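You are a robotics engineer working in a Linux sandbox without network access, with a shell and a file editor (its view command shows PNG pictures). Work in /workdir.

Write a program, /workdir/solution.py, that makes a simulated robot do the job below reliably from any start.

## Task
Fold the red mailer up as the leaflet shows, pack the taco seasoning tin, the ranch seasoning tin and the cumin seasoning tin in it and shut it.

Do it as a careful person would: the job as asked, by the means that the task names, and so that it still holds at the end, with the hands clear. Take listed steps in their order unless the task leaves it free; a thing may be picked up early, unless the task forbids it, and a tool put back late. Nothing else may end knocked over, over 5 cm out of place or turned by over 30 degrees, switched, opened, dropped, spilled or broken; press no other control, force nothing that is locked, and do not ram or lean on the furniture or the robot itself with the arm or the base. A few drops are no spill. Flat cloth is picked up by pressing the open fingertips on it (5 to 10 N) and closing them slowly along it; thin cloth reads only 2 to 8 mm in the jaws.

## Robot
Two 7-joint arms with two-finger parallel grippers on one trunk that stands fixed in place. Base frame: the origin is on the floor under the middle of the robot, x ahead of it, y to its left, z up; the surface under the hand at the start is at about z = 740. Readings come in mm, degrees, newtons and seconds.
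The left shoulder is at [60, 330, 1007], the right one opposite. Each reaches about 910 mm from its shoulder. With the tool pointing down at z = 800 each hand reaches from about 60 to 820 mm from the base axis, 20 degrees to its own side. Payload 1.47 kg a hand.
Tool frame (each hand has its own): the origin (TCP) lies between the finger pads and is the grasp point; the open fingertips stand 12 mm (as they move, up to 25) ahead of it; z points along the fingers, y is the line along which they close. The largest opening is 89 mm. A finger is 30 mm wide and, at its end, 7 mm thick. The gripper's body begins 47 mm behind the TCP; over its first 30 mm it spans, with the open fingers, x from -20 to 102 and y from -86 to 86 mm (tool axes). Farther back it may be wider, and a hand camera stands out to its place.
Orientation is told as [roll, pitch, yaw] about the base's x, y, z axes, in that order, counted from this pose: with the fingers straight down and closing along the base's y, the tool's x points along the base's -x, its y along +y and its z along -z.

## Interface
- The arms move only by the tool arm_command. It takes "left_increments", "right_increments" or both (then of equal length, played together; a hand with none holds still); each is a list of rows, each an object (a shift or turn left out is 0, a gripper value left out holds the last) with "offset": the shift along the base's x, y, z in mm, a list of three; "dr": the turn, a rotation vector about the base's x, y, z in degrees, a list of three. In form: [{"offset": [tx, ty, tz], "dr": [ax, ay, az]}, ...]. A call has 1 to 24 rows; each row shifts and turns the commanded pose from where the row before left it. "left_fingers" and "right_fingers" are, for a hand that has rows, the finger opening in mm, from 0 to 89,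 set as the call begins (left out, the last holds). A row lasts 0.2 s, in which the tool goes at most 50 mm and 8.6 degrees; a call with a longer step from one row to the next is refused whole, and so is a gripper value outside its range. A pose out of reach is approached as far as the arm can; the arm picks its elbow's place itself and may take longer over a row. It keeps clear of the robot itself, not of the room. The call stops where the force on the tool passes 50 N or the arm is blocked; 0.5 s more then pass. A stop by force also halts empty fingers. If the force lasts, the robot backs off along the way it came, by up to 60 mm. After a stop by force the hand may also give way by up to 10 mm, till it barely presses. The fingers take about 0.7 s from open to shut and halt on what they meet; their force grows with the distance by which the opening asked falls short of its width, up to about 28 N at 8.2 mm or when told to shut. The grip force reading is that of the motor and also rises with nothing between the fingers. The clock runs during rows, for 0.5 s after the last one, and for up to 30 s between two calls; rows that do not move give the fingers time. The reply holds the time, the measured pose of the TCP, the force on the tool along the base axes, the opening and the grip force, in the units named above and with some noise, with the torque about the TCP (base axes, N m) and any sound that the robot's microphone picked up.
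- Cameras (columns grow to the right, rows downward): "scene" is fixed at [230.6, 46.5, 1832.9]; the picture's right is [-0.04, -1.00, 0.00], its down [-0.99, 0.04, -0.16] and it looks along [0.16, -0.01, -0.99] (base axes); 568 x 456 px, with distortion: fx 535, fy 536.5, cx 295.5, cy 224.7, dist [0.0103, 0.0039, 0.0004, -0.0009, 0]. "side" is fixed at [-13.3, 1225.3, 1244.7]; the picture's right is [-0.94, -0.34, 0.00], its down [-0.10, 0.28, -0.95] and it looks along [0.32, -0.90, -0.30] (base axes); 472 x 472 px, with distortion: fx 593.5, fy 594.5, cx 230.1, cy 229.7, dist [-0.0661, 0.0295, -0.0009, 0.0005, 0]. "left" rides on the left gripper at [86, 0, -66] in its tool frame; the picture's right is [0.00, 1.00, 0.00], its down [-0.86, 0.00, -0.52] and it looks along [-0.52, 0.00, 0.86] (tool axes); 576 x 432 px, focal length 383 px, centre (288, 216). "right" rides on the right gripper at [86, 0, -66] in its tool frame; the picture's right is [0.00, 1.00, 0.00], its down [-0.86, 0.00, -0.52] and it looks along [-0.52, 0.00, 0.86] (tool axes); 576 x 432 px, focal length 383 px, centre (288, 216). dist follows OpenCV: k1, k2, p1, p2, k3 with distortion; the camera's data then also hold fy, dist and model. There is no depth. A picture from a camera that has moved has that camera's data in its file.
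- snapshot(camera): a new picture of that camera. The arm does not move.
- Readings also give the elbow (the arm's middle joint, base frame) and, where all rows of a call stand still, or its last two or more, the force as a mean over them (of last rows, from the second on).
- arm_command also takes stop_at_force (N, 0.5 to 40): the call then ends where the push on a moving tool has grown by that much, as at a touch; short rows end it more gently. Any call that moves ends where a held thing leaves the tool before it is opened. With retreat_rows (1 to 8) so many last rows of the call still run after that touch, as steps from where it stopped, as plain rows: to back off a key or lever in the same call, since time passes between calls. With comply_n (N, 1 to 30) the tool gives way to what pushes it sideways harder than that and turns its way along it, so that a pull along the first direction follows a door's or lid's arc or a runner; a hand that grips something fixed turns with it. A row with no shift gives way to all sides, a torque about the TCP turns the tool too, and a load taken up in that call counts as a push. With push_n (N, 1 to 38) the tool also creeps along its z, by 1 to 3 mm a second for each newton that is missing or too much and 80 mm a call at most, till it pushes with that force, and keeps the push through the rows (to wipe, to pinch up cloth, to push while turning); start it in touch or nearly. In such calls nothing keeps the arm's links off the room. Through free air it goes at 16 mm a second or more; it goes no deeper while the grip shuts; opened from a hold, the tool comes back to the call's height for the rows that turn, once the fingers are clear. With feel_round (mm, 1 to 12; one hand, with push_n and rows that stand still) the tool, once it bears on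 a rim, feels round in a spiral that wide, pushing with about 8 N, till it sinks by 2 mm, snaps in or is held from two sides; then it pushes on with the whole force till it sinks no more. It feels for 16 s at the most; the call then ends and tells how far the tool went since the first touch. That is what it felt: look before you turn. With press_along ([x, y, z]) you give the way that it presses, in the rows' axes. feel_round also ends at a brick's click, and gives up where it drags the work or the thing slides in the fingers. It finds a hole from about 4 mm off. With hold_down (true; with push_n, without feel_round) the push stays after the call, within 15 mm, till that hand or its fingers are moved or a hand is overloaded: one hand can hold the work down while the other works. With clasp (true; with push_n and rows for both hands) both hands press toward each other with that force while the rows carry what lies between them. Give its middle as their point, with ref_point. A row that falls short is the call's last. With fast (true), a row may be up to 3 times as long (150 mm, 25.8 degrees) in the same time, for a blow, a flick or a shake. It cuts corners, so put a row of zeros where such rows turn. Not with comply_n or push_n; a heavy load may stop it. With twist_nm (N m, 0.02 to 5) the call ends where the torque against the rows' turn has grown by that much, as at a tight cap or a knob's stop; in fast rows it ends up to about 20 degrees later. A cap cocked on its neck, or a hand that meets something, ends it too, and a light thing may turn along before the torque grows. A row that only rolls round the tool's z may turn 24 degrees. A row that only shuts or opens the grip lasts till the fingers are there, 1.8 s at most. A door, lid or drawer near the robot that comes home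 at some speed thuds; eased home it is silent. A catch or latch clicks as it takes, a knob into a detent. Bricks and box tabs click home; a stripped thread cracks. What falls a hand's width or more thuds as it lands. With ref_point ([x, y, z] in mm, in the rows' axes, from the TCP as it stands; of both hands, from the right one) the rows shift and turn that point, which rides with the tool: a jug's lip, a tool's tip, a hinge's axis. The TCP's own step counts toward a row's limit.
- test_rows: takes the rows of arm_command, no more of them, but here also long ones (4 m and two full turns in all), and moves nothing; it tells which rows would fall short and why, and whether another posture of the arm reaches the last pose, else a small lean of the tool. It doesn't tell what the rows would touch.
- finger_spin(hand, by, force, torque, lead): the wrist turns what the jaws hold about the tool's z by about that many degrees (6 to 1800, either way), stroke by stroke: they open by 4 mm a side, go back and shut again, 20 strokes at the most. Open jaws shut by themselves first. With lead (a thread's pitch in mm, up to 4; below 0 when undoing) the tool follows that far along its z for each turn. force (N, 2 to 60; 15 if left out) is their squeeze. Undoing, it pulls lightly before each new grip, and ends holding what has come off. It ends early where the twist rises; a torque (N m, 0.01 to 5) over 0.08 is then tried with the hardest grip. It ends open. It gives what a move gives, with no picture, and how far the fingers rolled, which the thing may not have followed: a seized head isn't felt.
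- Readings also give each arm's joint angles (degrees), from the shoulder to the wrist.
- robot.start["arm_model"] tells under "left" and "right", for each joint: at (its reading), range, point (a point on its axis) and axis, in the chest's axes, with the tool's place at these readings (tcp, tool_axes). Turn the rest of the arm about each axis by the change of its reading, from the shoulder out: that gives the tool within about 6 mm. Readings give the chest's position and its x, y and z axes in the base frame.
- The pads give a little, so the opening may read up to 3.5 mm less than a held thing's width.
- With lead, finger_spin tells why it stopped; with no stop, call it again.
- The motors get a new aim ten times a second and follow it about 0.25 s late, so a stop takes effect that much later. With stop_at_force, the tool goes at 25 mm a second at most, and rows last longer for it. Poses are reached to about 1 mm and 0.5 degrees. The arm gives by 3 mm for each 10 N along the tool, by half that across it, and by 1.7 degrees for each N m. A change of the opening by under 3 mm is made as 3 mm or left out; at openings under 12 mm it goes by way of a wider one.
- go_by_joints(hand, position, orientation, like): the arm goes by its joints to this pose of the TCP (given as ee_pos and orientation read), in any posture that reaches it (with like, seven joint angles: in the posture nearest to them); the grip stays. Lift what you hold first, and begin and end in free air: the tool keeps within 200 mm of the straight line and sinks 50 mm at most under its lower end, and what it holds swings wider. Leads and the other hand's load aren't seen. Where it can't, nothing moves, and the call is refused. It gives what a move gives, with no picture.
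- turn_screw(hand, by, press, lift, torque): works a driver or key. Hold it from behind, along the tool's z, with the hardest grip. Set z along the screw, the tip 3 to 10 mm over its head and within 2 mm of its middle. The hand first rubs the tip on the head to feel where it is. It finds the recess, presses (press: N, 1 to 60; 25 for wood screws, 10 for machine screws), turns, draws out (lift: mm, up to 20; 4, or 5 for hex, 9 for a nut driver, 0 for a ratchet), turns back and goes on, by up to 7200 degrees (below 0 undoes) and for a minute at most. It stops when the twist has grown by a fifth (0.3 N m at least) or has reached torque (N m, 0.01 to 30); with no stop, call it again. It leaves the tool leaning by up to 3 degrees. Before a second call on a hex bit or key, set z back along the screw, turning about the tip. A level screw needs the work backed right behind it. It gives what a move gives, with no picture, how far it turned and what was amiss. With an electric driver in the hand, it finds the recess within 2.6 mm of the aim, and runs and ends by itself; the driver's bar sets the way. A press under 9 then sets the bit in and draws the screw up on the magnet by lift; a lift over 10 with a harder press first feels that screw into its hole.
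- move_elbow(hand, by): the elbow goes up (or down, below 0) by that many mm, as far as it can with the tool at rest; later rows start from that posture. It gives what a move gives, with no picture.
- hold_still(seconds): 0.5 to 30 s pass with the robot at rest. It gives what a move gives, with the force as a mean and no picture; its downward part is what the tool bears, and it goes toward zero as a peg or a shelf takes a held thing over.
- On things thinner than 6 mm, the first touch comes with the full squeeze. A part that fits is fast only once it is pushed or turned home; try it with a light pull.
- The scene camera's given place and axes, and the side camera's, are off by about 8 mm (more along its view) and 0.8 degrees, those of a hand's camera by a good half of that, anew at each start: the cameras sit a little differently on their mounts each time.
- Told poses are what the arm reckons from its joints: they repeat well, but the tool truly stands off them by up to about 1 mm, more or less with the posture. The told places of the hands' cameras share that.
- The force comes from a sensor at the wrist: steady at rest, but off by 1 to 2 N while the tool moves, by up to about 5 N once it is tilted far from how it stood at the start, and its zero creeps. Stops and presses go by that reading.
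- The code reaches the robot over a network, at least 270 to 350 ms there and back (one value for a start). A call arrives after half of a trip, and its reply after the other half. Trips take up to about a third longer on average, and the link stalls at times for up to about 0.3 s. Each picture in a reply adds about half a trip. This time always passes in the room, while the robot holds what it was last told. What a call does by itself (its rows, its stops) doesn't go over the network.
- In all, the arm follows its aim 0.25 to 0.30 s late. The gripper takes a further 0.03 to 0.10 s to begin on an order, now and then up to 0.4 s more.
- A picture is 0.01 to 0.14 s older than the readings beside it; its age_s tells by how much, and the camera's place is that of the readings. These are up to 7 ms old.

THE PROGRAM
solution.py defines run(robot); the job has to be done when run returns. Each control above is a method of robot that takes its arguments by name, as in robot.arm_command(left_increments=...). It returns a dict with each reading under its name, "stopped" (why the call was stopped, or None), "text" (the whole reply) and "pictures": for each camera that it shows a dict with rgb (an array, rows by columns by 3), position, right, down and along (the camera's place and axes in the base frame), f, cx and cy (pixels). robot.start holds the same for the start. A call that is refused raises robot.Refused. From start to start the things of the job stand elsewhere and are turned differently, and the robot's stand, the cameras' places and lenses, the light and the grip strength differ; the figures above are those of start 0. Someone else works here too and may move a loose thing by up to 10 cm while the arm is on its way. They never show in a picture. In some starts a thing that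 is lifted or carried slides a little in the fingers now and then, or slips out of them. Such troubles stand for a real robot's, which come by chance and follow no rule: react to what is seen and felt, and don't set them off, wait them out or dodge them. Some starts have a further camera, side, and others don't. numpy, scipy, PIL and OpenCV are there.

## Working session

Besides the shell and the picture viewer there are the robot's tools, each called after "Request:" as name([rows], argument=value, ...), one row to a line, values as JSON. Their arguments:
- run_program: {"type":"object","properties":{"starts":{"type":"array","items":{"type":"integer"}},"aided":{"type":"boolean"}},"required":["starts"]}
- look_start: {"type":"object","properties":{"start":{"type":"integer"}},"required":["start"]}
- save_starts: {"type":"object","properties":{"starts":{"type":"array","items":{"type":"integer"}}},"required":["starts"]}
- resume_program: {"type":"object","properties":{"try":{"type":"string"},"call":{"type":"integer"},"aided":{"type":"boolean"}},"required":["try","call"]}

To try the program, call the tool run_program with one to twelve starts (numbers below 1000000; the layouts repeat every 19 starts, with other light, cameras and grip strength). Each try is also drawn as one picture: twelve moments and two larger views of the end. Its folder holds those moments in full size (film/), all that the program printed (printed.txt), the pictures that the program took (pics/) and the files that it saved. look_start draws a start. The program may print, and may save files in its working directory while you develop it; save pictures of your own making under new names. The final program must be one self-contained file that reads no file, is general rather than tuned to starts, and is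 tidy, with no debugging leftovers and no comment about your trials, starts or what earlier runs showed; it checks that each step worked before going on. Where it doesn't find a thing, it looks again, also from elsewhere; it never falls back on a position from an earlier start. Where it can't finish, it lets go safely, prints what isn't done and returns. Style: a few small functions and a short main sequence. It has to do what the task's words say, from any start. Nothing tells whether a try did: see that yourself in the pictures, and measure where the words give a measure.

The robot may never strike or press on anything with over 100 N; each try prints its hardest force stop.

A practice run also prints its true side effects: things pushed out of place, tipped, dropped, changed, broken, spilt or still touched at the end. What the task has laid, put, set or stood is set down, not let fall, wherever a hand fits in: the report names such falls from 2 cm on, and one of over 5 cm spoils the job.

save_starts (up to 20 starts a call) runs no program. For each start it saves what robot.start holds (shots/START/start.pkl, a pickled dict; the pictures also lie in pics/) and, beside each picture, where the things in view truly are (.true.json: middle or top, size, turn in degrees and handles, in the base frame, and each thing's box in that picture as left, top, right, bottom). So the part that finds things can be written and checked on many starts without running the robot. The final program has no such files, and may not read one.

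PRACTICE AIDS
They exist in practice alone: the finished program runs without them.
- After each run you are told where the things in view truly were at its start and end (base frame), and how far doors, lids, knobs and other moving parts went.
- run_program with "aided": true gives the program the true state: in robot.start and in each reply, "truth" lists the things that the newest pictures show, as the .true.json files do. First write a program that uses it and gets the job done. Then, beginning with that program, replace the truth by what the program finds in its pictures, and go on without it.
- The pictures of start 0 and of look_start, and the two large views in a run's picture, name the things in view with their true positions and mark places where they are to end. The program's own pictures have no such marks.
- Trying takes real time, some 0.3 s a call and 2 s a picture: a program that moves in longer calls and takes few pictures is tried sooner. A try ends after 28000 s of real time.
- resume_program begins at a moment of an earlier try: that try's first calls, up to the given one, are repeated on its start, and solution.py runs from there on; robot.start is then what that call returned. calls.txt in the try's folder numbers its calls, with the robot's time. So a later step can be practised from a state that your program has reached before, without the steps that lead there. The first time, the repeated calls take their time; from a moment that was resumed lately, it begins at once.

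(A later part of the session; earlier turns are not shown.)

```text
truly, at the start (base frame, mm): red mailer middle [438.0, -17.0, 741.0], turned -73.0 degrees; taco seasoning tin middle [508.0, 432.0, 757.0], turned 26.0 degrees; red mailer inside top [442.0, -16.0, 743.0], turned -73.0 degrees; ranch seasoning tin middle [462.0, 239.0, 757.0], turned -62.0 degrees; cumin seasoning tin middle [623.0, -175.0, 757.0], turned -177.0 degrees; red mailer right outer wall middle [478.0, -146.0, 741.0], turned to 0.0 degrees (shut 90.0, open 0.0); red mailer right wall top middle [489.0, -179.0, 741.0], turned to 0.0 degrees (shut 90.0, open 0.0); red mailer right front ear middle [389.0, -166.0, 741.0], turned to -0.0 degrees (shut 90.0, open 0.0); red mailer right back ear middle [563.0, -111.0, 741.0], turned to 0.0 degrees (shut 90.0, open 0.0); red mailer right inner wall middle [499.0, -212.0, 741.0], turned to 0.0 degrees (shut 90.0, open 0.0); red mailer front wall middle [349.0, -45.0, 741.0], turned to 0.0 degrees (shut 90.0, open 0.0); red mailer back wall middle [527.0, 11.0, 741.0], turned to -0.0 degrees (shut 90.0, open 0.0); red mailer right lid wing middle [649.0, -72.0, 741.0], turned to 0.0 degrees (shut 90.0, open 0.0); red mailer left inner wall middle [376.0, 178.0, 741.0], turned to 0.0 degrees (shut 90.0, open 0.0); red mailer lid middle [614.0, 38.0, 741.0], turned to -0.0 degrees (shut 90.0, open 0.0); red mailer left outer wall middle [397.0, 112.0, 741.0], turned to 0.0 degrees (shut 90.0, open 0.0)
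truly, at the end (base frame, mm): red mailer middle [408.0, -30.0, 741.0], turned -90.0 degrees; taco seasoning tin middle [508.0, 432.0, 757.0], turned 26.0 degrees; red mailer inside top [412.0, -30.0, 743.0], turned -90.0 degrees; ranch seasoning tin middle [413.0, 430.0, 757.0], turned -35.0 degrees; cumin seasoning tin middle [414.0, -430.0, 757.0], turned 150.0 degrees; red mailer right lid wing middle [493.0, -145.0, 863.0], turned to -1.1 degrees (shut 90.0, open 0.0); red mailer right inner wall middle [409.0, -234.0, 742.0], turned to -0.0 degrees (shut 90.0, open 0.0); red mailer left inner wall middle [407.0, 136.0, 792.0], turned to -4.3 degrees (shut 90.0, open 0.0); red mailer left lid wing middle [492.0, 86.0, 863.0], turned to 0.1 degrees (shut 90.0, open 0.0); red mailer right wall top middle [409.0, -200.0, 742.0], turned to 0.1 degrees (shut 90.0, open 0.0); red mailer right front ear middle [357.0, -129.0, 781.0], turned to 92.6 degrees (shut 90.0, open 0.0); red mailer right back ear middle [448.0, -131.0, 776.0], turned to 86.5 degrees (shut 90.0, open 0.0); red mailer right outer wall middle [408.0, -165.0, 742.0], turned to 0.0 degrees (shut 90.0, open 0.0); red mailer left wall top middle [407.0, 135.0, 758.0], turned to 79.9 degrees (shut 90.0, open 0.0); red mailer tuck flap middle [510.0, -29.0, 948.0], turned to 0.8 degrees (shut 90.0, open 0.0); red mailer left front ear middle [355.0, 75.0, 781.0], turned to 80.0 degrees (shut 90.0, open 0.0)
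truly, parts that move: red mailer right outer wall turns from 90 (shut) to 0 (open) degrees: 0 at the start, -0.1 to 2.3 on the way, 0 at the end; red mailer right wall top turns from 90 (shut) to 0 (open) degrees: 0 at the start, 0 to 0.2 on the way, 0.1 at the end; red mailer right front ear turns from 90 (shut) to 0 (open) degrees: -0 at the start, -0 to 168.1 on the way, 92.6 at the end; red mailer right back ear turns from 90 (shut) to 0 (open) degrees: 0 at the start, -7.7 to 153.9 on the way, 86.5 at the end; red mailer right inner wall turns from 90 (shut) to 0 (open) degrees: 0 at the start, -0.1 to 0 on the way, -0 at the end; red mailer front wall turns from 90 (shut) to 0 (open) degrees: 0 at the start, 0 to 118.6 on the way, 61.7 at the end; red mailer back wall turns from 90 (shut) to 0 (open) degrees: -0 at the start, -0 to 139.7 on the way, 80.6 at the end; red mailer right lid wing turns from 90 (shut) to 0 (open) degrees: 0 at the start, -1.4 to 0.1 on the way, -1.1 at the end
 R(100.1,1.9,2.7)F(-3.3,-0.4,18.1) B=83 F=90 Lbe=83 Lfe=82 Li=-3 Lo=7 Lt=81 Rbe=104 Rfe=104 box(12,4)/-3 lq(114,25,-64,155,10,-1,-132)
274 566s roll 15.1 L(-98.8,7.9,10.4)F(-3.7,-1.8,8.7) R(100.0,2.0,2.9)F(-2.5,-0.5,18.6) B=83 F=90 Lbe=83 Lfe=83 Li=-3 Lo=2 Lt=81 Rbe=104 Rfe=103 box(12,4)/-3 lq(112,24,-62,154,9,-2,-132)
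275 567s roll 15.1 L(-98.2,7.5,9.7)F(-5.2,-1.9,22.9) R(100.0,2.1,2.8)F(-2.6,-0.1,18.3) B=83 F=91 Lbe=83 Lfe=83 Li=-3 Lt=81 Rbe=104 Rfe=103 box(12,4)/-3 lq(110,24,-61,155,9,-2,-132)
276 569s roll 7.2 L(-97.9,7.5,9.7)F(-5.3,-1.6,25.2) R(100.1,2.2,2.8)F(-2.8,-0.2,17.9) B=83 F=91 Lbe=79 Lfe=79 Li=-3 Lt=81 Rbe=104 Rfe=103 box(12,4)/-3 lq(110,24,-61,155,9,-2,-132)
277 571s roll 14.8 L(-97.0,7.7,9.6)F(-2.6,-1.9,21.7) R(100.3,2.1,2.8)F(-2.5,-0.3,18.1) B=83 F=91 Lbe=79 Lfe=79 Li=-3 Lt=81 Rbe=104 Rfe=103 box(12,4)/-3 lq(110,24,-61,154,8,-2,-132)
278 573s roll 6.8 L(-97.4,7.8,9.5)F(-3.3,-2.4,25.3) R(100.3,2.2,2.8)F(-2.3,-0.4,18.1) B=83 F=91 Lbe=79 Lfe=80 Li=-3 Lt=81 Rbe=104 Rfe=103 box(12,4)/-3 lq(110,24,-61,154,8,-2,-132)
279 575s roll 14.8 L(-97.0,7.8,9.6)F(-2.3,-1.4,21.2) R(100.4,2.1,2.8)F(-1.7,-0.5,19.0) B=83 F=90 Lbe=80 Lfe=80 Li=-3 Lt=81 Rbe=104 Rfe=103 box(12,4)/-3 lq(110,24,-61,154,8,-2,-132)
280 577s roll 14.8 L(-96.9,7.7,9.4)F(-4.3,-1.3,30.7) R(100.5,2.0,2.8)F(-1.8,-0.2,18.2) B=83 F=91 Lbe=80 Lfe=80 Li=-3 Lt=81 Rbe=103 Rfe=103 box(12,4)/-3 lq(110,24,-61,154,8,-2,-132)
281 579s roll 6.8 L(-97.3,7.8,9.3)F(-3.5,-1.5,30.8) R(100.4,2.2,2.9)F(-3.1,1.1,15.2) B=83 F=91 Lbe=80 Lfe=80 Li=-3 Lt=81 Rbe=103 Rfe=103 box(12,4)/-3 lq(110,24,-61,154,8,-2,-132)
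282 581s roll 14.4 L(-96.4,8.5,9.3)F(-2.0,-0.2,28.9) R(100.5,2.1,2.9)F(-1.2,-0.5,19.0) B=83 F=90 Lbe=80 Lfe=80 Li=-3 Lt=81 Rbe=103 Rfe=103 box(12,4)/-3 lq(109,24,-61,154,8,-2,-131)
283 583s roll 6.5 L(-96.9,8.5,9.2)F(-3.8,-1.1,30.4) R(100.5,2.1,2.9)F(-0.6,-1.0,19.5) B=83 F=91 Lbe=80 Lfe=80 Li=-3 Lt=81 Rbe=103 Rfe=103 box(12,4)/-3 lq(109,24,-61,154,8,-2,-131)
284 586s roll 15.1 L(-95.1,8.3,9.5)F(0.1,-0.2,27.6) R(100.7,2.1,2.9)F(-0.3,-1.2,20.7) B=83 F=90 Lbe=80 Lfe=80 Li=-3 Lt=81 Rbe=103 Rfe=103 box(12,4)/-3 lq(109,24,-61,154,8,-2,-131)
286 590s == lock_side False L(-100.4,-0.3,119.6)F(0.0,0.0,0.0) R(100.9,2.2,2.9)F(-0.5,-1.4,18.9) B=83 F=90 Lbe=80 Lfe=80 Li=-4 Rbe=103 Rfe=102 box(12,4)/-3
The mailer is not folded, packed or shut: lock_side did not work with the left hand
295 613s end L(-348.9,-6.2,258.7)F(0.4,0.4,0.3) R(309.0,-35.3,259.1)F(0.0,0.0,0.0) Lfe=80 Li=-4 Lt=80 Rbe=86 Rfe=93 Rw=-1 box(12,4)/-3

start 12: the program ran to its end; ended at 270 s after 161 calls; force stops 1, the hardest at 50 N; side effects: none; picture: runs/047_start12/film.png
truly, at the start (base frame, mm): red mailer middle [446.0, -113.0, 741.0], turned 19.0 degrees; taco seasoning tin middle [594.0, 209.0, 757.0], turned 141.0 degrees; red mailer inside top [445.0, -109.0, 743.0], turned 19.0 degrees; ranch seasoning tin middle [573.0, 353.0, 757.0], turned -64.0 degrees; cumin seasoning tin middle [591.0, -260.0, 757.0], turned 72.0 degrees; red mailer front wall middle [477.0, -201.0, 741.0], turned to 0.0 degrees (shut 90.0, open 0.0); red mailer right front ear middle [597.0, -157.0, 741.0], turned to -0.0 degrees (shut 90.0, open 0.0); red mailer left front ear middle [357.0, -242.0, 741.0], turned to -0.0 degrees (shut 90.0, open 0.0); red mailer right outer wall middle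 [574.0, -68.0, 741.0], turned to 0.0 degrees (shut 90.0, open 0.0); red mailer right wall top middle [607.0, -57.0, 741.0], turned to 0.0 degrees (shut 90.0, open 0.0); red mailer left outer wall middle [319.0, -158.0, 741.0], turned to 0.0 degrees (shut 90.0, open 0.0); red mailer back wall middle [415.0, -25.0, 741.0], turned to -0.0 degrees (shut 90.0, open 0.0); red mailer right inner wall middle [639.0, -45.0, 741.0], turned to 0.0 degrees (shut 90.0, open 0.0); red mailer left wall top middle [286.0, -170.0, 741.0], turned to 0.0 degrees (shut 90.0, open 0.0); red mailer right back ear middle [536.0, 16.0, 741.0], turned to 0.0 degrees (shut 90.0, open 0.0); red mailer tuck flap middle [356.0, 144.0, 741.0], turned to -0.0 degrees (shut 90.0, open 0.0)
truly, at the end (base frame, mm): red mailer middle [435.0, 3.0, 742.0], turned -79.0 degrees; taco seasoning tin middle [415.0, 427.0, 757.0], turned 168.0 degrees; red mailer inside top [439.0, 4.0, 743.0], turned -79.0 degrees; ranch seasoning tin middle [512.0, 428.0, 757.0], turned -54.0 degrees; cumin seasoning tin middle [417.0, -430.0, 757.0], turned 49.0 degrees; red mailer left inner wall middle [395.0, 203.0, 742.0], turned to -0.0 degrees (shut 90.0, open 0.0); red mailer right front ear middle [383.0, -137.0, 767.0], turned to 0.1 degrees (shut 90.0, open 0.0); red mailer left wall top middle [402.0, 170.0, 742.0], turned to 0.2 degrees (shut 90.0, open 0.0); red mailer right inner wall middle [474.0, -197.0, 742.0], turned to 0.0 degrees (shut 90.0, open 0.0); red mailer left front ear middle [333.0, 113.0, 767.0], turned to 0.2 degrees (shut 90.0, open 0.0); red mailer right wall top middle [468.0, -164.0, 742.0], turned to 0.1 degrees (shut 90.0, open 0.0); red mailer left outer wall middle [408.0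, 135.0, 742.0], turned to 0.0 degrees (shut 90.0, open 0.0); red mailer left back ear middle [497.0, 145.0, 754.0], turned to 0.1 degrees (shut 90.0, open 0.0); red mailer left lid wing middle [583.0, 150.0, 794.0], turned to 0.3 degrees (shut 90.0, open 0.0); red mailer right outer wall middle [461.0, -129.0, 742.0], turned to 0.0 degrees (shut 90.0, open 0.0); red mailer right back ear middle [546.0, -105.0, 755.0], turned to 0.4 degrees (shut 90.0, open 0.0)
truly, parts that move: red mailer front wall turns from 90 (shut) to 0 (open) degrees: 0 at the start, 0 to 77.9 on the way, 56.3 at the end; red mailer right front ear turns from 90 (shut) to 0 (open) degrees: -0 at the start, -0 to 0.1 on the way, 0.1 at the end; red mailer left front ear turns from 90 (shut) to 0 (open) degrees: -0 at the start, -0 to 0.2 on the way, 0.2 at the end; red mailer right outer wall turns from 90 (shut) to 0 (open) degrees: 0 at the start, 0 to 2.7 on the way, 0 at the end; red mailer right wall top turns from 90 (shut) to 0 (open) degrees: 0 at the start, 0 to 0.1 on the way, 0.1 at the end; red mailer left outer wall turns from 90 (shut) to 0 (open) degrees: 0 at the start, 0 to 2.7 on the way, 0 at the end; red mailer back wall turns from 90 (shut) to 0 (open) degrees: -0 at the start, -0.1 to 70.9 on the way, 25.2 at the end; red mailer right inner wall turns from 90 (shut) to 0 (open) degrees: 0 at the start, 0 to 0.1 on the way, 0 at the end
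-58.6) by (-44.9,0.5,-32.8) len (149,1828) err(-0.2,-1.0,-0.6)
103   look (420.8,-30.3,-58.7) by (0.4,0.6,-0.1) len (2021,2021) err(0.2,-0.3,-0.7)
105 171s press L(-126.0,59.2,3.3)F(-2.2,-0.8,6.5) R(124.3,-10.1,2.9)F(0.0,-0.7,5.0)
110   look (412.6,-6.8,-82.3) by (-24.4,5.2,-23.6) len (88,1867) err(-0.2,-0.4,-0.3)
114   look (413.2,-6.9,-82.4) by (0.2,0.5,-0.1) len (1910,1910) err(-0.0,0.2,-0.4)
116 185s press L(-129.8,33.4,3.2)F(-0.3,-1.4,5.2) R(128.7,16.0,3.1)F(-0.2,-0.2,3.3)
121   look (401.1,-1.6,-87.8) by (-6.9,-11.2,-5.4) len (2007,2007) err(-0.4,0.1,-0.8)
126 205s press L(0.4,98.5,3.4)F(-0.5,-2.0,24.0)
129   look (401.4,-1.6,-87.7) by (-0.0,0.3,0.1) len (1605,1605) err(-0.5,-0.6,-0.7)
132 212s push R(25.5,-139.7,0.0)F(-0.7,-7.3,5.0) L(0.5,98.4,3.5)F(0.6,2.0,22.2)
133 213s push R(25.9,-139.5,0.2)F(-1.4,-8.2,1.2) L(0.5,98.4,3.5)F(0.8,2.1,22.1)
135 222s lifted R(26.0,-4.2,161.3)F(-1.0,-2.0,0.5) L(0.8,99.1,3.8)F(0.8,3.7,21.4) B=71 F=6 Lo=2 Ro=2 tilt71
139   look (400.9,-1.9,-87.5) by (0.2,0.0,0.3) len (2176,1556) base=29/27 back=28/27.1 err(-0.5,-0.4,-0.5)
139 225s == crease_back True R(25.2,-154.5,103.1)F(0.0,0.0,0.0) L(0.7,98.2,3.7)F(-0.1,1.4,22.8) B=27 F=1 Lo=2 Ro=2 tilt27
145 240s press L(13.1,11.9,3.2)F(-2.4,-1.5,22.5) B=27 F=32
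   TEXT 146 stopped in row 14 (left hand): the force on the tool passed its limit at 50 N (the readings are from after the stop); the commanded pose is now the measured one
fold_front: stopped in row 14 (left hand): the force on the tool passed its limit at 50 N (the readings are from after the stop); the commanded pose is now the measured one
150   look (420.6,0.9,-82.8) by (-2.2,19.5,4.7) len (389,313) front=62/56.3 err(-0.7,-14.5,-3.8) BADPOSE
150 246s == fold_front True R(57.8,-93.9,132.9)F(0.0,0.0,0.0) L(13.4,-24.3,3.6)F(-0.3,-0.5,0.8) B=25 F=56
   TEXT 151 right hand out of reach, approached as far as the arm can: row 4 (row 4: the arm would meet the other arm; short by 7.0 mm and 6.0 degrees)
   TEXT 152 right hand out of reach, approached as far as the arm can: row 1 (row 1: the arm would meet the other arm; short by 9.0 mm and 8.0 degrees)
fold_back: the right hand did not get where it was sent
   TEXT 153 right hand out of reach, approached as far as the arm can: row 3 (row 3: the arm would meet the other arm; short by 30.0 mm and 0.0 degrees)
The mailer is not folded, packed or shut: the right hand did not get where it was sent
161 268s end L(-331.3,8.2,259.5)F(-0.5,-0.0,-0.3) R(316.7,-117.7,261.0)F(0.0,0.0,0.0)

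start 13: the program ran to its end; ended at 821 s after 426 calls; force stops 3, the hardest at 50 N; side effects: none; picture: runs/047_start13/film.png
truly, at the start (base frame, mm): red mailer middle [345.0, -13.0, 741.0], turned -109.0 degrees; taco seasoning tin middle [675.0, 61.0, 757.0], turned 157.0 degrees; red mailer inside top [349.0, -15.0, 743.0], turned -109.0 degrees; ranch seasoning tin middle [526.0, 261.0, 757.0], turned -123.0 degrees; cumin seasoning tin middle [567.0, -297.0, 757.0], turned -48.0 degrees; red mailer left inner wall middle [410.0, 180.0, 741.0], turned to 0.0 degrees (shut 90.0, open 0.0); red mailer left wall top middle [399.0, 148.0, 741.0], turned to 0.0 degrees (shut 90.0, open 0.0); red mailer left outer wall middle [388.0, 115.0, 741.0], turned to 0.0 degrees (shut 90.0, open 0.0); red mailer left back ear middle [472.0, 78.0, 741.0], turned to 0.0 degrees (shut 90.0, open 0.0); red mailer left front ear middle [299.0, 137.0, 741.0], turned to -0.0 degrees (shut 90.0, open 0.0); red mailer right back ear middle [391.0, -163.0, 741.0], turned to 0.0 degrees (shut 90.0, open 0.0); red mailer right lid wing middle [484.0, -182.0, 741.0], turned to 0.0 degrees (shut 90.0, open 0.0); red mailer left lid wing middle [557.0, 37.0, 741.0], turned to 0.0 degrees (shut 90.0, open 0.0); red mailer right outer wall middle [302.0, -141.0, 741.0], turned to 0.0 degrees (shut 90.0, open 0.0); red mailer back wall middle [433.0, -43.0, 741.0], turned to -0.0 degrees (shut 90.0, open 0.0); red mailer right wall top middle [290.0, -174.0, 741.0], turned to 0.0 degrees (shut 90.0, open 0.0)
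truly, at the end (base frame, mm): red mailer middle [392.0, -4.0, 741.0], turned -88.0 degrees; taco seasoning tin middle [415.0, 32.0, 760.0], turned 127.0 degrees; red mailer inside top [396.0, -4.0, 743.0], turned -88.0 degrees; ranch seasoning tin middle [418.0, -41.0, 760.0], turned -166.0 degrees; cumin seasoning tin middle [370.0, -5.0, 760.0], turned -2.0 degrees; red mailer right wall top middle [395.0, -105.0, 805.0], turned to 85.7 degrees (shut 90.0, open 0.0); red mailer left wall top middle [389.0, 96.0, 805.0], turned to 83.4 degrees (shut 90.0, open 0.0); red mailer right outer wall middle [395.0, -108.0, 773.0], turned to 89.6 degrees (shut 90.0, open 0.0); red mailer right lid wing middle [395.0, -96.0, 779.0], turned to 91.8 degrees (shut 90.0, open 0.0); red mailer right back ear middle [429.0, -103.0, 771.0], turned to 89.6 degrees (shut 90.0, open 0.0); red mailer left outer wall middle [389.0, 99.0, 773.0], turned to 89.6 degrees (shut 90.0, open 0.0); red mailer left inner wall middle [389.0, 92.0, 774.0], turned to 95.9 degrees (shut 90.0, open 0.0); red mailer left lid wing middle [390.0, 87.0, 779.0], turned to 90.8 degrees (shut 90.0, open 0.0); red mailer left front ear middle [355.0, 95.0, 772.0], turned to 89.5 degrees (shut 90.0, open 0.0); red mailer left back ear middle [423.0, 97.0, 771.0], turned to 89.6 degrees (shut 90.0, open 0.0); red mailer lid middle [393.0, -4.0, 802.0], turned to 91.3 degrees (shut 90.0, open 0.0)
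truly, parts that move: red mailer left inner wall turns from 90 (shut) to 0 (open) degrees: 0 at the start, 0 to 97.4 on the way, 95.9 at the end; red mailer left wall top turns from 90 (shut) to 0 (open) degrees: 0 at the start, -0.4 to 98.2 on the way, 83.4 at the end; red mailer left outer wall turns from 90 (shut) to 0 (open) degrees: 0 at the start, -0.4 to 91.1 on the way, 89.6 at the end; red mailer left back ear turns from 90 (shut) to 0 (open) degrees: 0 at the start, -6.5 to 162.3 on the way, 89.6 at the end; red mailer left front ear turns from 90 (shut) to 0 (open) degrees: -0 at the start, -0 to 159.5 on the way, 89.5 at the end; red mailer right back ear turns from 90 (shut) to 0 (open) degrees: 0 at the start, -6.5 to 161.2 on the way, 89.6 at the end; red mailer right lid wing turns from 90 (shut) to 0 (open) degrees: 0 at the start, -1.3 to 169 on the way, 91.8 at the end; red mailer left lid wing turns from 90 (shut) to 0 (open) degrees: 0 at the start, 0 to 167.3 on the way, 90.8 at the end
19.8,63.1,194.0)F(-0.2,0.4,-0.1) L(-333.5,-7.4,260.0)F(-0.4,-0.1,0.0) B=91 Lbe=90 Lt=83 Lid=-3 Rbe=90 Ri=93 Rw=92 Ro=90 Rt=86 T=2
388 742s wing pinched 12.3 L(-62.2,58.1,140.1)F(0.7,-0.8,0.6) R(19.9,63.1,193.9)F(-1.0,1.1,0.1) B=91 Lbe=90 Lfe=90 Li=96 Lw=167 Lo=90 Lt=83 Lid=-4 Rw=92 Rt=86 T=3 box(-0,-3)/-1
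392   look (387.7,-5.0,270.9) by (0.5,-2.3,0.3) len (1049,957) left wing=82/90.9 BADANGLE err(1.0,0.7,-0.1)
392 746s == fold_wing True L(-221.4,-16.1,150.5)F(0.0,0.0,0.0) R(19.6,65.3,193.9)F(-0.4,0.1,0.1) B=91 Lbe=90 Lfe=90 Li=96 Lw=91 Lo=90 Lt=83 Lid=-4 Rw=92 Rt=86 T=3
394 754s press L(-96.3,-24.6,68.1)F(0.9,-1.4,15.2) B=91 F=90 Lbe=90 Lfe=90 Li=96 Lw=91 Lo=90 Lt=83 Lid=-4 Rw=92 T=3
395 757s tuck R(18.3,139.2,156.0)F(-1.2,0.7,5.2) L(-96.6,-24.2,68.2)F(0.7,-0.3,13.4) B=86 F=90 Lbe=90 Lfe=90 Li=96 Lw=91 Lo=90 Lt=83 Lid=-40 Rw=92 T=103
400   look (388.1,-4.3,270.7) by (-0.2,-0.2,-0.2) len (1073,1070) lid=-20/-18.1 tuck=52/53.3 err(0.3,0.1,-0.3)
404 778s lid R(24.3,-7.7,106.3)F(-0.7,0.9,5.1) L(-96.2,-24.4,68.0)F(0.1,-0.2,13.4) F=90 Lbe=90 Lfe=90 Li=96 Lw=93 Lo=90 Lt=83 Lid=41 Rw=92 Rt=86 T=110
405 780s lid R(24.3,-17.1,79.0)F(-0.5,0.1,4.7) L(-96.2,-24.4,68.0)F(-0.0,-0.1,13.7) F=90 Lbe=90 Lfe=90 Li=96 Lw=97 Lo=90 Lt=83 Lid=63 Rw=92 Rt=86 T=111
   TEXT 407 stopped in row 7 (right hand): the held thing left the tool; the commanded pose is now the measured one
408 786s taken R(25.1,-18.3,75.6)F(-0.6,0.2,-0.7) L(-56.8,-25.3,100.6)F(-0.0,-0.3,2.3) F=89 Lfe=90 Li=96 Lw=91 Lo=90 Lt=83 Lid=72 Ri=94 Rw=92 Rt=86 T=102 box(1,4)/1
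409 791s clear R(199.8,-20.5,170.1)F(0.0,0.0,0.0) L(-56.8,-25.3,100.1)F(-0.3,-0.1,1.0) B=91 F=89 Lbe=90 Lfe=90 Li=96 Lw=91 Lo=90 Lt=83 Lid=72 Rt=86 T=102 box(1,4)/1
410 793s down R(199.5,-20.4,170.1)F(0.0,0.0,-0.1) L(-56.2,-25.4,75.1)F(-0.3,-0.7,1.5) B=91 F=89 Lbe=90 Lfe=90 Li=96 Lw=91 Lo=90 Lt=83 Lid=85 Rt=86 T=94 box(1,4)/1
413 798s press L(-58.0,-25.6,65.0)F(2.4,1.6,10.8) B=91 F=89 Lbe=90 Lfe=90 Li=96 Lw=91 Lo=90 Lt=83 Lid=92 Rt=86 T=88 box(1,4)/1 lq(113,-37,-90,160,13,5,6)
419   look (392.7,-4.9,271.7) by (0.8,4.3,1.0) len (1135,762,1151) lid=88/None tuck=90/None err(0.9,0.6,-0.3)
419 809s == shut_lid True R(198.2,-27.8,170.0)F(0.5,0.2,0.5) L(-221.4,-19.7,170.1)F(0.0,0.0,0.0) Lbe=90 Lfe=90 Li=96 Lw=91 Lo=90 Lt=83 Rbe=90 Ri=94 Rw=92 Ro=90 Rt=86
The mailer is folded, packed and shut.
426 820s end L(-335.3,-2.9,259.4)F(-0.3,0.2,-0.3) R(324.7,-22.4,259.9)F(0.0,0.0,0.0) Lbe=90 Lfe=90 Li=96 Lw=91 Lo=90 Lt=83 Lid=91 Rbe=90 Ri=94 Rw=92 Ro=90 Rt=86

start 16: the program ran to its end; ended at 744 s after 370 calls; force stops 1, the hardest at 50 N; side effects: none; picture: runs/047_start16/film.png
truly, at the start (base frame, mm): red mailer middle [359.0, -114.0, 741.0], turned -72.0 degrees; taco seasoning tin middle [547.0, 151.0, 757.0], turned 147.0 degrees; red mailer inside top [363.0, -112.0, 743.0], turned -72.0 degrees; ranch seasoning tin middle [658.0, 150.0, 757.0], turned -161.0 degrees; cumin seasoning tin middle [662.0, -400.0, 757.0], turned -85.0 degrees; red mailer right back ear middle [485.0, -207.0, 741.0], turned to 0.0 degrees (shut 90.0, open 0.0); red mailer right inner wall middle [422.0, -308.0, 741.0], turned to 0.0 degrees (shut 90.0, open 0.0); red mailer right wall top middle [411.0, -275.0, 741.0], turned to 0.0 degrees (shut 90.0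, open 0.0); red mailer right lid wing middle [571.0, -166.0, 741.0], turned to 0.0 degrees (shut 90.0, open 0.0); red mailer right outer wall middle [400.0, -242.0, 741.0], turned to 0.0 degrees (shut 90.0, open 0.0); red mailer left lid wing middle [500.0, 53.0, 741.0], turned to 0.0 degrees (shut 90.0, open 0.0); red mailer left back ear middle [407.0, 36.0, 741.0], turned to 0.0 degrees (shut 90.0, open 0.0); red mailer left wall top middle [307.0, 48.0, 741.0], turned to 0.0 degrees (shut 90.0, open 0.0); red mailer left inner wall middle [296.0, 81.0, 741.0], turned to 0.0 degrees (shut 90.0, open 0.0); red mailer left outer wall middle [318.0, 15.0, 741.0], turned to 0.0 degrees (shut 90.0, open 0.0); red mailer right front ear middle [311.0, -263.0, 741.0], turned to -0.0 degrees (shut 90.0, open 0.0)
truly, at the end (base frame, mm): red mailer middle [397.0, -12.0, 741.0], turned -86.0 degrees; taco seasoning tin middle [420.0, 25.0, 760.0], turned 122.0 degrees; red mailer inside top [401.0, -12.0, 743.0], turned -86.0 degrees; ranch seasoning tin middle [425.0, -47.0, 760.0], turned 172.0 degrees; cumin seasoning tin middle [374.0, -11.0, 760.0], turned -27.0 degrees; red mailer right wall top middle [404.0, -112.0, 805.0], turned to 82.7 degrees (shut 90.0, open 0.0); red mailer right outer wall middle [404.0, -115.0, 773.0], turned to 89.6 degrees (shut 90.0, open 0.0); red mailer right front ear middle [370.0, -114.0, 772.0], turned to 89.5 degrees (shut 90.0, open 0.0); red mailer right inner wall middle [404.0, -108.0, 774.0], turned to 96.6 degrees (shut 90.0, open 0.0); red mailer right lid wing middle [404.0, -103.0, 779.0], turned to 92.3 degrees (shut 90.0, open 0.0); red mailer left wall top middle [389.0, 88.0, 805.0], turned to 87.4 degrees (shut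 90.0, open 0.0); red mailer right back ear middle [438.0, -109.0, 771.0], turned to 89.6 degrees (shut 90.0, open 0.0); red mailer left outer wall middle [389.0, 91.0, 773.0], turned to 89.6 degrees (shut 90.0, open 0.0); red mailer left back ear middle [423.0, 90.0, 771.0], turned to 89.6 degrees (shut 90.0, open 0.0); red mailer left inner wall middle [389.0, 84.0, 774.0], turned to 91.9 degrees (shut 90.0, open 0.0); red mailer left lid wing middle [391.0, 79.0, 779.0], turned to 92.0 degrees (shut 90.0, open 0.0)
truly, parts that move: red mailer right back ear turns from 90 (shut) to 0 (open) degrees: 0 at the start, -6.5 to 161.5 on the way, 89.6 at the end; red mailer right inner wall turns from 90 (shut) to 0 (open) degrees: 0 at the start, 0 to 97.9 on the way, 96.6 at the end; red mailer right wall top turns from 90 (shut) to 0 (open) degrees: 0 at the start, -0.2 to 98.5 on the way, 82.7 at the end; red mailer right lid wing turns from 90 (shut) to 0 (open) degrees: 0 at the start, -1.4 to 169.9 on the way, 92.3 at the end; red mailer right outer wall turns from 90 (shut) to 0 (open) degrees: 0 at the start, -0.2 to 91.1 on the way, 89.6 at the end; red mailer left lid wing turns from 90 (shut) to 0 (open) degrees: 0 at the start, 0 to 169.3 on the way, 92 at the end; red mailer left back ear turns from 90 (shut) to 0 (open) degrees: 0 at the start, -6.5 to 162.3 on the way, 89.6 at the end; red mailer left wall top turns from 90 (shut) to 0 (open) degrees: 0 at the start, -0.3 to 98.4 on the way, 87.4 at the end
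,0.3,-0.1) L(-340.9,4.5,260.8)F(-0.1,-0.1,0.1) B=91 Lbe=90 Lt=87 Lid=-2 Rbe=90 Ri=98 Rw=92 Ro=90 Rt=82 T=1 box(0,-2)/-0
332 667s wing pinched 12.5 L(-61.9,58.6,140.0)F(0.3,-1.3,-0.1) R(19.6,62.0,193.4)F(-0.4,1.2,-0.1) B=91 Lbe=90 Lfe=90 Li=92 Lw=169 Lo=90 Lt=87 Lid=-4 Rw=92 Rt=82 T=3 box(0,-5)/-0
336   look (392.6,-11.6,273.1) by (-0.2,-2.3,-0.0) len (1316,1234) left wing=85/92.1 err(-0.4,1.7,0.1)
336 671s == fold_wing True L(-219.8,-17.9,150.3)F(0.0,0.0,0.0) R(19.8,63.8,193.5)F(0.4,-0.0,-0.1) B=91 Lbe=90 Lfe=90 Li=92 Lw=92 Lo=90 Lt=87 Lid=-3 Rw=92 Rt=82 T=2 box(0,-2)/-0
339 680s press L(-95.9,-24.8,67.6)F(-0.0,-2.2,16.0) B=91 F=90 Lbe=90 Lfe=90 Li=92 Lw=92 Lo=90 Lt=87 Lid=-3 Rw=92 T=2 box(0,-2)/-0
340 683s tuck R(18.7,138.9,156.0)F(1.7,0.9,6.2) L(-95.7,-24.1,67.7)F(-0.1,0.6,15.6) B=86 F=90 Lbe=90 Lfe=90 Li=92 Lw=92 Lo=90 Lt=87 Lid=-40 Rw=92 T=104
345   look (394.2,-11.2,272.9) by (-0.6,1.0,-0.2) len (1023,1020) lid=-20/-18.1 tuck=51/53.2 err(-0.7,2.3,-0.1)
349 703s lid R(24.2,-9.1,106.2)F(0.0,-1.3,4.1) L(-95.3,-26.1,67.7)F(-0.2,0.2,15.9) F=90 Lbe=90 Lfe=90 Li=92 Lw=92 Lo=90 Lt=87 Lid=41 Rw=92 Rt=83 T=109 box(1,-2)/0
350 705s lid R(24.3,-17.1,79.5)F(1.4,-0.5,6.0) L(-95.4,-26.1,67.6)F(-0.5,0.5,15.6) F=90 Lbe=90 Lfe=90 Li=92 Lw=96 Lo=90 Lt=87 Lid=62 Rw=92 Rt=83 T=112 box(1,-2)/0
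   TEXT 352 stopped in row 8 (right hand): the held thing left the tool; the commanded pose is now the measured one
353 711s taken R(25.9,-18.4,74.9)F(0.5,-0.2,-1.9) L(-56.3,-24.7,100.9)F(0.5,0.6,1.9) F=89 Lfe=90 Li=92 Lw=92 Lo=90 Lt=87 Lid=71 Ri=97 Rw=92 Rt=83 T=102 box(1,3)/1
354 715s clear R(200.3,-19.6,169.4)F(0.0,0.0,0.0) L(-56.4,-25.0,100.7)F(0.0,0.1,1.5) B=91 F=89 Lbe=90 Lfe=90 Li=92 Lw=92 Lo=90 Lt=87 Lid=72 Rt=83 T=102 box(1,3)/1
355 718s down R(199.9,-19.6,169.4)F(-0.1,0.1,0.0) L(-57.0,-25.4,75.4)F(0.2,-0.0,1.6) B=91 F=89 Lbe=90 Lfe=90 Li=92 Lw=92 Lo=90 Lt=87 Lid=85 Rt=83 T=94 box(1,3)/1
357 721s press L(-57.5,-25.1,65.0)F(-0.2,-2.3,15.5) B=91 F=89 Lbe=90 Lfe=90 Li=92 Lw=92 Lo=90 Lt=87 Lid=92 Rt=83 T=88 box(1,3)/1
363   look (397.5,-11.8,274.0) by (1.0,3.2,1.1) len (848,602,298) lid=87/None tuck=90/None err(-0.2,0.5,-0.0)
363 732s == shut_lid True R(198.4,-26.5,169.6)F(-0.4,0.2,-0.2) L(-221.4,-19.2,170.0)F(0.0,0.0,0.0) Lfe=90 Li=92 Lw=92 Lo=90 Lt=87 Rbe=90 Rfe=90 Ri=97 Rw=92 Ro=90 Rt=83
The mailer is folded, packed and shut.
370 742s end L(-342.1,6.5,260.2)F(-0.1,0.3,0.0) R(316.2,-39.7,259.7)F(0.0,0.0,0.0) Lbe=90 Li=92 Lw=92 Lo=90 Lt=87 Rbe=90 Rfe=90 Ri=97 Rw=92 Ro=90 Rt=83

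start 17: the program ran to its end; ended at 917 s after 474 calls; force stops 0; side effects: none; picture: runs/047_start17/film.png
truly, at the start (base frame, mm): red mailer middle [462.0, 13.0, 741.0], turned 151.0 degrees; taco seasoning tin middle [493.0, 207.0, 757.0], turned -95.0 degrees; red mailer inside top [460.0, 10.0, 743.0], turned 151.0 degrees; ranch seasoning tin middle [469.0, 316.0, 757.0], turned 76.0 degrees; cumin seasoning tin middle [585.0, -276.0, 757.0], turned -170.0 degrees; red mailer right front ear middle [394.0, 155.0, 741.0], turned to -0.0 degrees (shut 90.0, open 0.0); red mailer lid middle [374.0, -149.0, 741.0], turned to -0.0 degrees (shut 90.0, open 0.0); red mailer left lid wing middle [475.0, -205.0, 741.0], turned to 0.0 degrees (shut 90.0, open 0.0); red mailer back wall middle [417.0, -68.0, 741.0], turned to -0.0 degrees (shut 90.0, open 0.0); red mailer left back ear middle [530.0, -128.0, 741.0], turned to 0.0 degrees (shut 90.0, open 0.0); red mailer tuck flap middle [332.0, -226.0, 741.0], turned to -0.0 degrees (shut 90.0, open 0.0); red mailer right outer wall middle [343.0, 78.0, 741.0], turned to 0.0 degrees (shut 90.0, open 0.0); red mailer front wall middle [506.0, 95.0, 741.0], turned to 0.0 degrees (shut 90.0, open 0.0); red mailer right wall top middle [313.0, 95.0, 741.0], turned to 0.0 degrees (shut 90.0, open 0.0); red mailer right inner wall middle [283.0, 111.0, 741.0], turned to 0.0 degrees (shut 90.0, open 0.0); red mailer left outer wall middle [581.0, -51.0, 741.0], turned to 0.0 degrees (shut 90.0, open 0.0)
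truly, at the end (base frame, mm): red mailer middle [357.0, -2.0, 741.0], turned -89.0 degrees; taco seasoning tin middle [382.0, 35.0, 760.0], turned -125.0 degrees; red mailer inside top [361.0, -2.0, 743.0], turned -89.0 degrees; ranch seasoning tin middle [384.0, -37.0, 760.0], turned 34.0 degrees; cumin seasoning tin middle [337.0, -2.0, 760.0], turned -124.0 degrees; red mailer right wall top middle [359.0, -102.0, 805.0], turned to 83.3 degrees (shut 90.0, open 0.0); red mailer left wall top middle [356.0, 98.0, 805.0], turned to 85.7 degrees (shut 90.0, open 0.0); red mailer right outer wall middle [359.0, -105.0, 773.0], turned to 89.6 degrees (shut 90.0, open 0.0); red mailer right back ear middle [392.0, -101.0, 771.0], turned to 89.6 degrees (shut 90.0, open 0.0); red mailer right inner wall middle [359.0, -98.0, 774.0], turned to 96.0 degrees (shut 90.0, open 0.0); red mailer right lid wing middle [359.0, -93.0, 779.0], turned to 92.1 degrees (shut 90.0, open 0.0); red mailer right front ear middle [324.0, -102.0, 772.0], turned to 89.5 degrees (shut 90.0, open 0.0); red mailer left outer wall middle [356.0, 102.0, 773.0], turned to 89.6 degrees (shut 90.0, open 0.0); red mailer left back ear middle [389.0, 99.0, 771.0], turned to 89.6 degrees (shut 90.0, open 0.0); red mailer left lid wing middle [357.0, 90.0, 779.0], turned to 90.9 degrees (shut 90.0, open 0.0); red mailer left inner wall middle [356.0, 95.0, 774.0], turned to 93.6 degrees (shut 90.0, open 0.0)
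truly, parts that move: red mailer right front ear turns from 90 (shut) to 0 (open) degrees: -0 at the start, -0 to 172 on the way, 89.5 at the end; red mailer lid turns from 90 (shut) to 0 (open) degrees: -0 at the start, -39.9 to 91.4 on the way, 91.4 at the end; red mailer left lid wing turns from 90 (shut) to 0 (open) degrees: 0 at the start, 0 to 167.8 on the way, 90.9 at the end; red mailer back wall turns from 90 (shut) to 0 (open) degrees: -0 at the start, -0.1 to 139.5 on the way, 90.8 at the end; red mailer left back ear turns from 90 (shut) to 0 (open) degrees: 0 at the start, -7.3 to 160.8 on the way, 89.6 at the end; red mailer tuck flap turns from 90 (shut) to 0 (open) degrees: -0 at the start, -0 to 106.9 on the way, 88.2 at the end; red mailer right outer wall turns from 90 (shut) to 0 (open) degrees: 0 at the start, -0.2 to 91.2 on the way, 89.6 at the end; red mailer front wall turns from 90 (shut) to 0 (open) degrees: 0 at the start, 0 to 119.6 on the way, 89.3 at the end
1.1,0.4) len (1131) err(-0.5,-0.0,-0.3)
433 825s == pinch_tuck True R(20.3,62.2,193.3)F(-0.4,0.6,0.1) L(-331.9,25.6,259.8)F(-0.2,0.1,0.1) B=90 F=89 Lbe=90 Lt=86 Lid=-1 Rbe=90 Ri=95 Rw=92 Ro=90 Rt=84
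436 836s wing pinched 12.8 L(-61.9,58.8,139.7)F(0.2,-1.2,-0.2) R(20.2,62.6,193.2)F(0.5,1.1,0.9) B=90 Lbe=90 Lfe=90 Li=94 Lw=168 Lo=90 Lt=86 Lid=-2 Rw=92 Rt=84 T=1
440   look (351.9,-1.0,269.7) by (-0.4,-1.2,0.0) len (1426,1240) left wing=83/90.9 err(-0.0,-0.1,-0.3)
440 840s == fold_wing True L(-219.3,-18.4,149.8)F(0.0,0.0,0.0) R(20.7,63.4,193.3)F(0.3,0.6,-0.1) B=90 Lbe=90 Lfe=90 Li=94 Lw=91 Lo=90 Lt=86 Lid=-2 Rw=92 Rt=84
443 849s press L(-95.3,-25.0,67.6)F(-0.2,-1.4,17.9) B=91 F=90 Lbe=90 Lfe=90 Li=94 Lw=91 Lo=90 Lt=86 Lid=-2 Rw=92
444 853s tuck R(19.0,140.5,156.2)F(1.8,0.5,5.9) L(-96.0,-24.7,67.6)F(-0.2,-0.2,16.4) B=87 F=90 Lbe=90 Lfe=90 Li=94 Lw=91 Lo=90 Lt=86 Lid=-40 Rw=92 T=103
449   look (352.5,-1.5,270.1) by (1.2,0.3,0.5) len (999,995) lid=-20/-18.2 tuck=53/53.4 err(0.5,-0.5,0.1)
453 873s lid R(24.1,-9.1,105.4)F(-0.2,-0.1,3.7) L(-96.9,-24.4,67.6)F(-0.4,0.1,16.5) F=90 Lbe=90 Lfe=90 Li=94 Lw=92 Lo=90 Lt=86 Lid=44 Rw=92 Rt=83 T=107
454 876s lid R(24.0,-19.0,77.9)F(-0.5,0.1,3.8) L(-97.0,-24.5,67.5)F(-0.7,0.0,16.4) F=90 Lbe=90 Lfe=90 Li=94 Lw=96 Lo=90 Lt=86 Lid=66 Rw=92 Rt=83 T=107
   TEXT 456 stopped in row 7 (right hand): the held thing left the tool; the commanded pose is now the measured one
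457 882s taken R(25.4,-18.5,75.2)F(0.2,0.3,-1.4) L(-56.4,-24.8,101.0)F(0.2,-0.0,0.4) F=89 Lfe=90 Li=94 Lw=91 Lo=90 Lt=86 Lid=72 Ri=96 Rw=92 Rt=83 T=102 box(1,4)/1
458 886s clear R(200.2,-21.0,169.8)F(0.0,0.0,0.0) L(-56.4,-24.8,101.0)F(-0.3,-0.1,0.7) B=91 F=89 Lbe=90 Lfe=90 Li=94 Lw=91 Lo=90 Lt=86 Lid=72 Rt=83 T=102 box(1,4)/1
459 889s down R(199.9,-20.9,169.8)F(0.0,0.1,0.1) L(-56.2,-25.4,75.9)F(0.3,-0.4,0.9) B=91 F=89 Lbe=90 Lfe=90 Li=94 Lw=91 Lo=90 Lt=86 Lid=85 Rt=83 T=94 box(1,4)/1
461 892s press L(-57.7,-25.5,64.8)F(-1.1,-0.5,16.7) B=91 F=89 Lbe=90 Lfe=90 Li=94 Lw=91 Lo=90 Lt=86 Lid=91 Rt=83 T=88 box(1,4)/1
467   look (357.0,-1.6,270.8) by (0.3,4.5,0.7) len (1330,888,1330) lid=87/None tuck=90/None err(-0.4,0.0,-0.2)
467 904s == shut_lid True R(199.4,-27.7,169.8)F(0.2,0.1,0.0) L(-220.2,-21.9,170.4)F(0.0,0.0,0.0) Lfe=90 Li=94 Lw=91 Lo=90 Lt=86 Rbe=90 Rfe=90 Ri=96 Rw=92 Ro=90 Rt=83
The mailer is folded, packed and shut.
474 915s end L(-330.7,28.4,259.9)F(0.1,0.2,0.1) R(328.8,18.2,259.1)F(0.0,0.0,0.0) Lbe=90 Li=94 Lw=91 Lo=90 Lt=86 Rbe=90 Rfe=90 Ri=96 Rw=92 Ro=90 Rt=83
```

```bash
cd /workdir; wc -l *.py | tail -30; ls runs | tail -15
```

```text
    42 dry.py
    54 e.py
    67 eyes.py
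    44 fake.py
   184 fold.py
    33 kin.py
   224 lib.py
   100 lid.py
    68 main.py
   102 moves.py
   225 prep.py
   247 see.py
   126 sides.py
  1449 solution.py
   474 steps.py
   203 steps_v26.py
   291 steps_v36.py
    15 t1.py
    12 t10.py
    14 t2.py
    13 t3.py
    14 t4.py
    28 t5.py
    34 t6.py
    26 t7.py
    23 t8.py
    17 t9.py
    28 tools.py
    23 vt.py
  4510 total
044_start11
045_start11
046_start11
047_start0
047_start1
047_start12
047_start13
047_start16
047_start17
047_start2
047_start3
047_start5
047_start6
047_start7
047_start8
```

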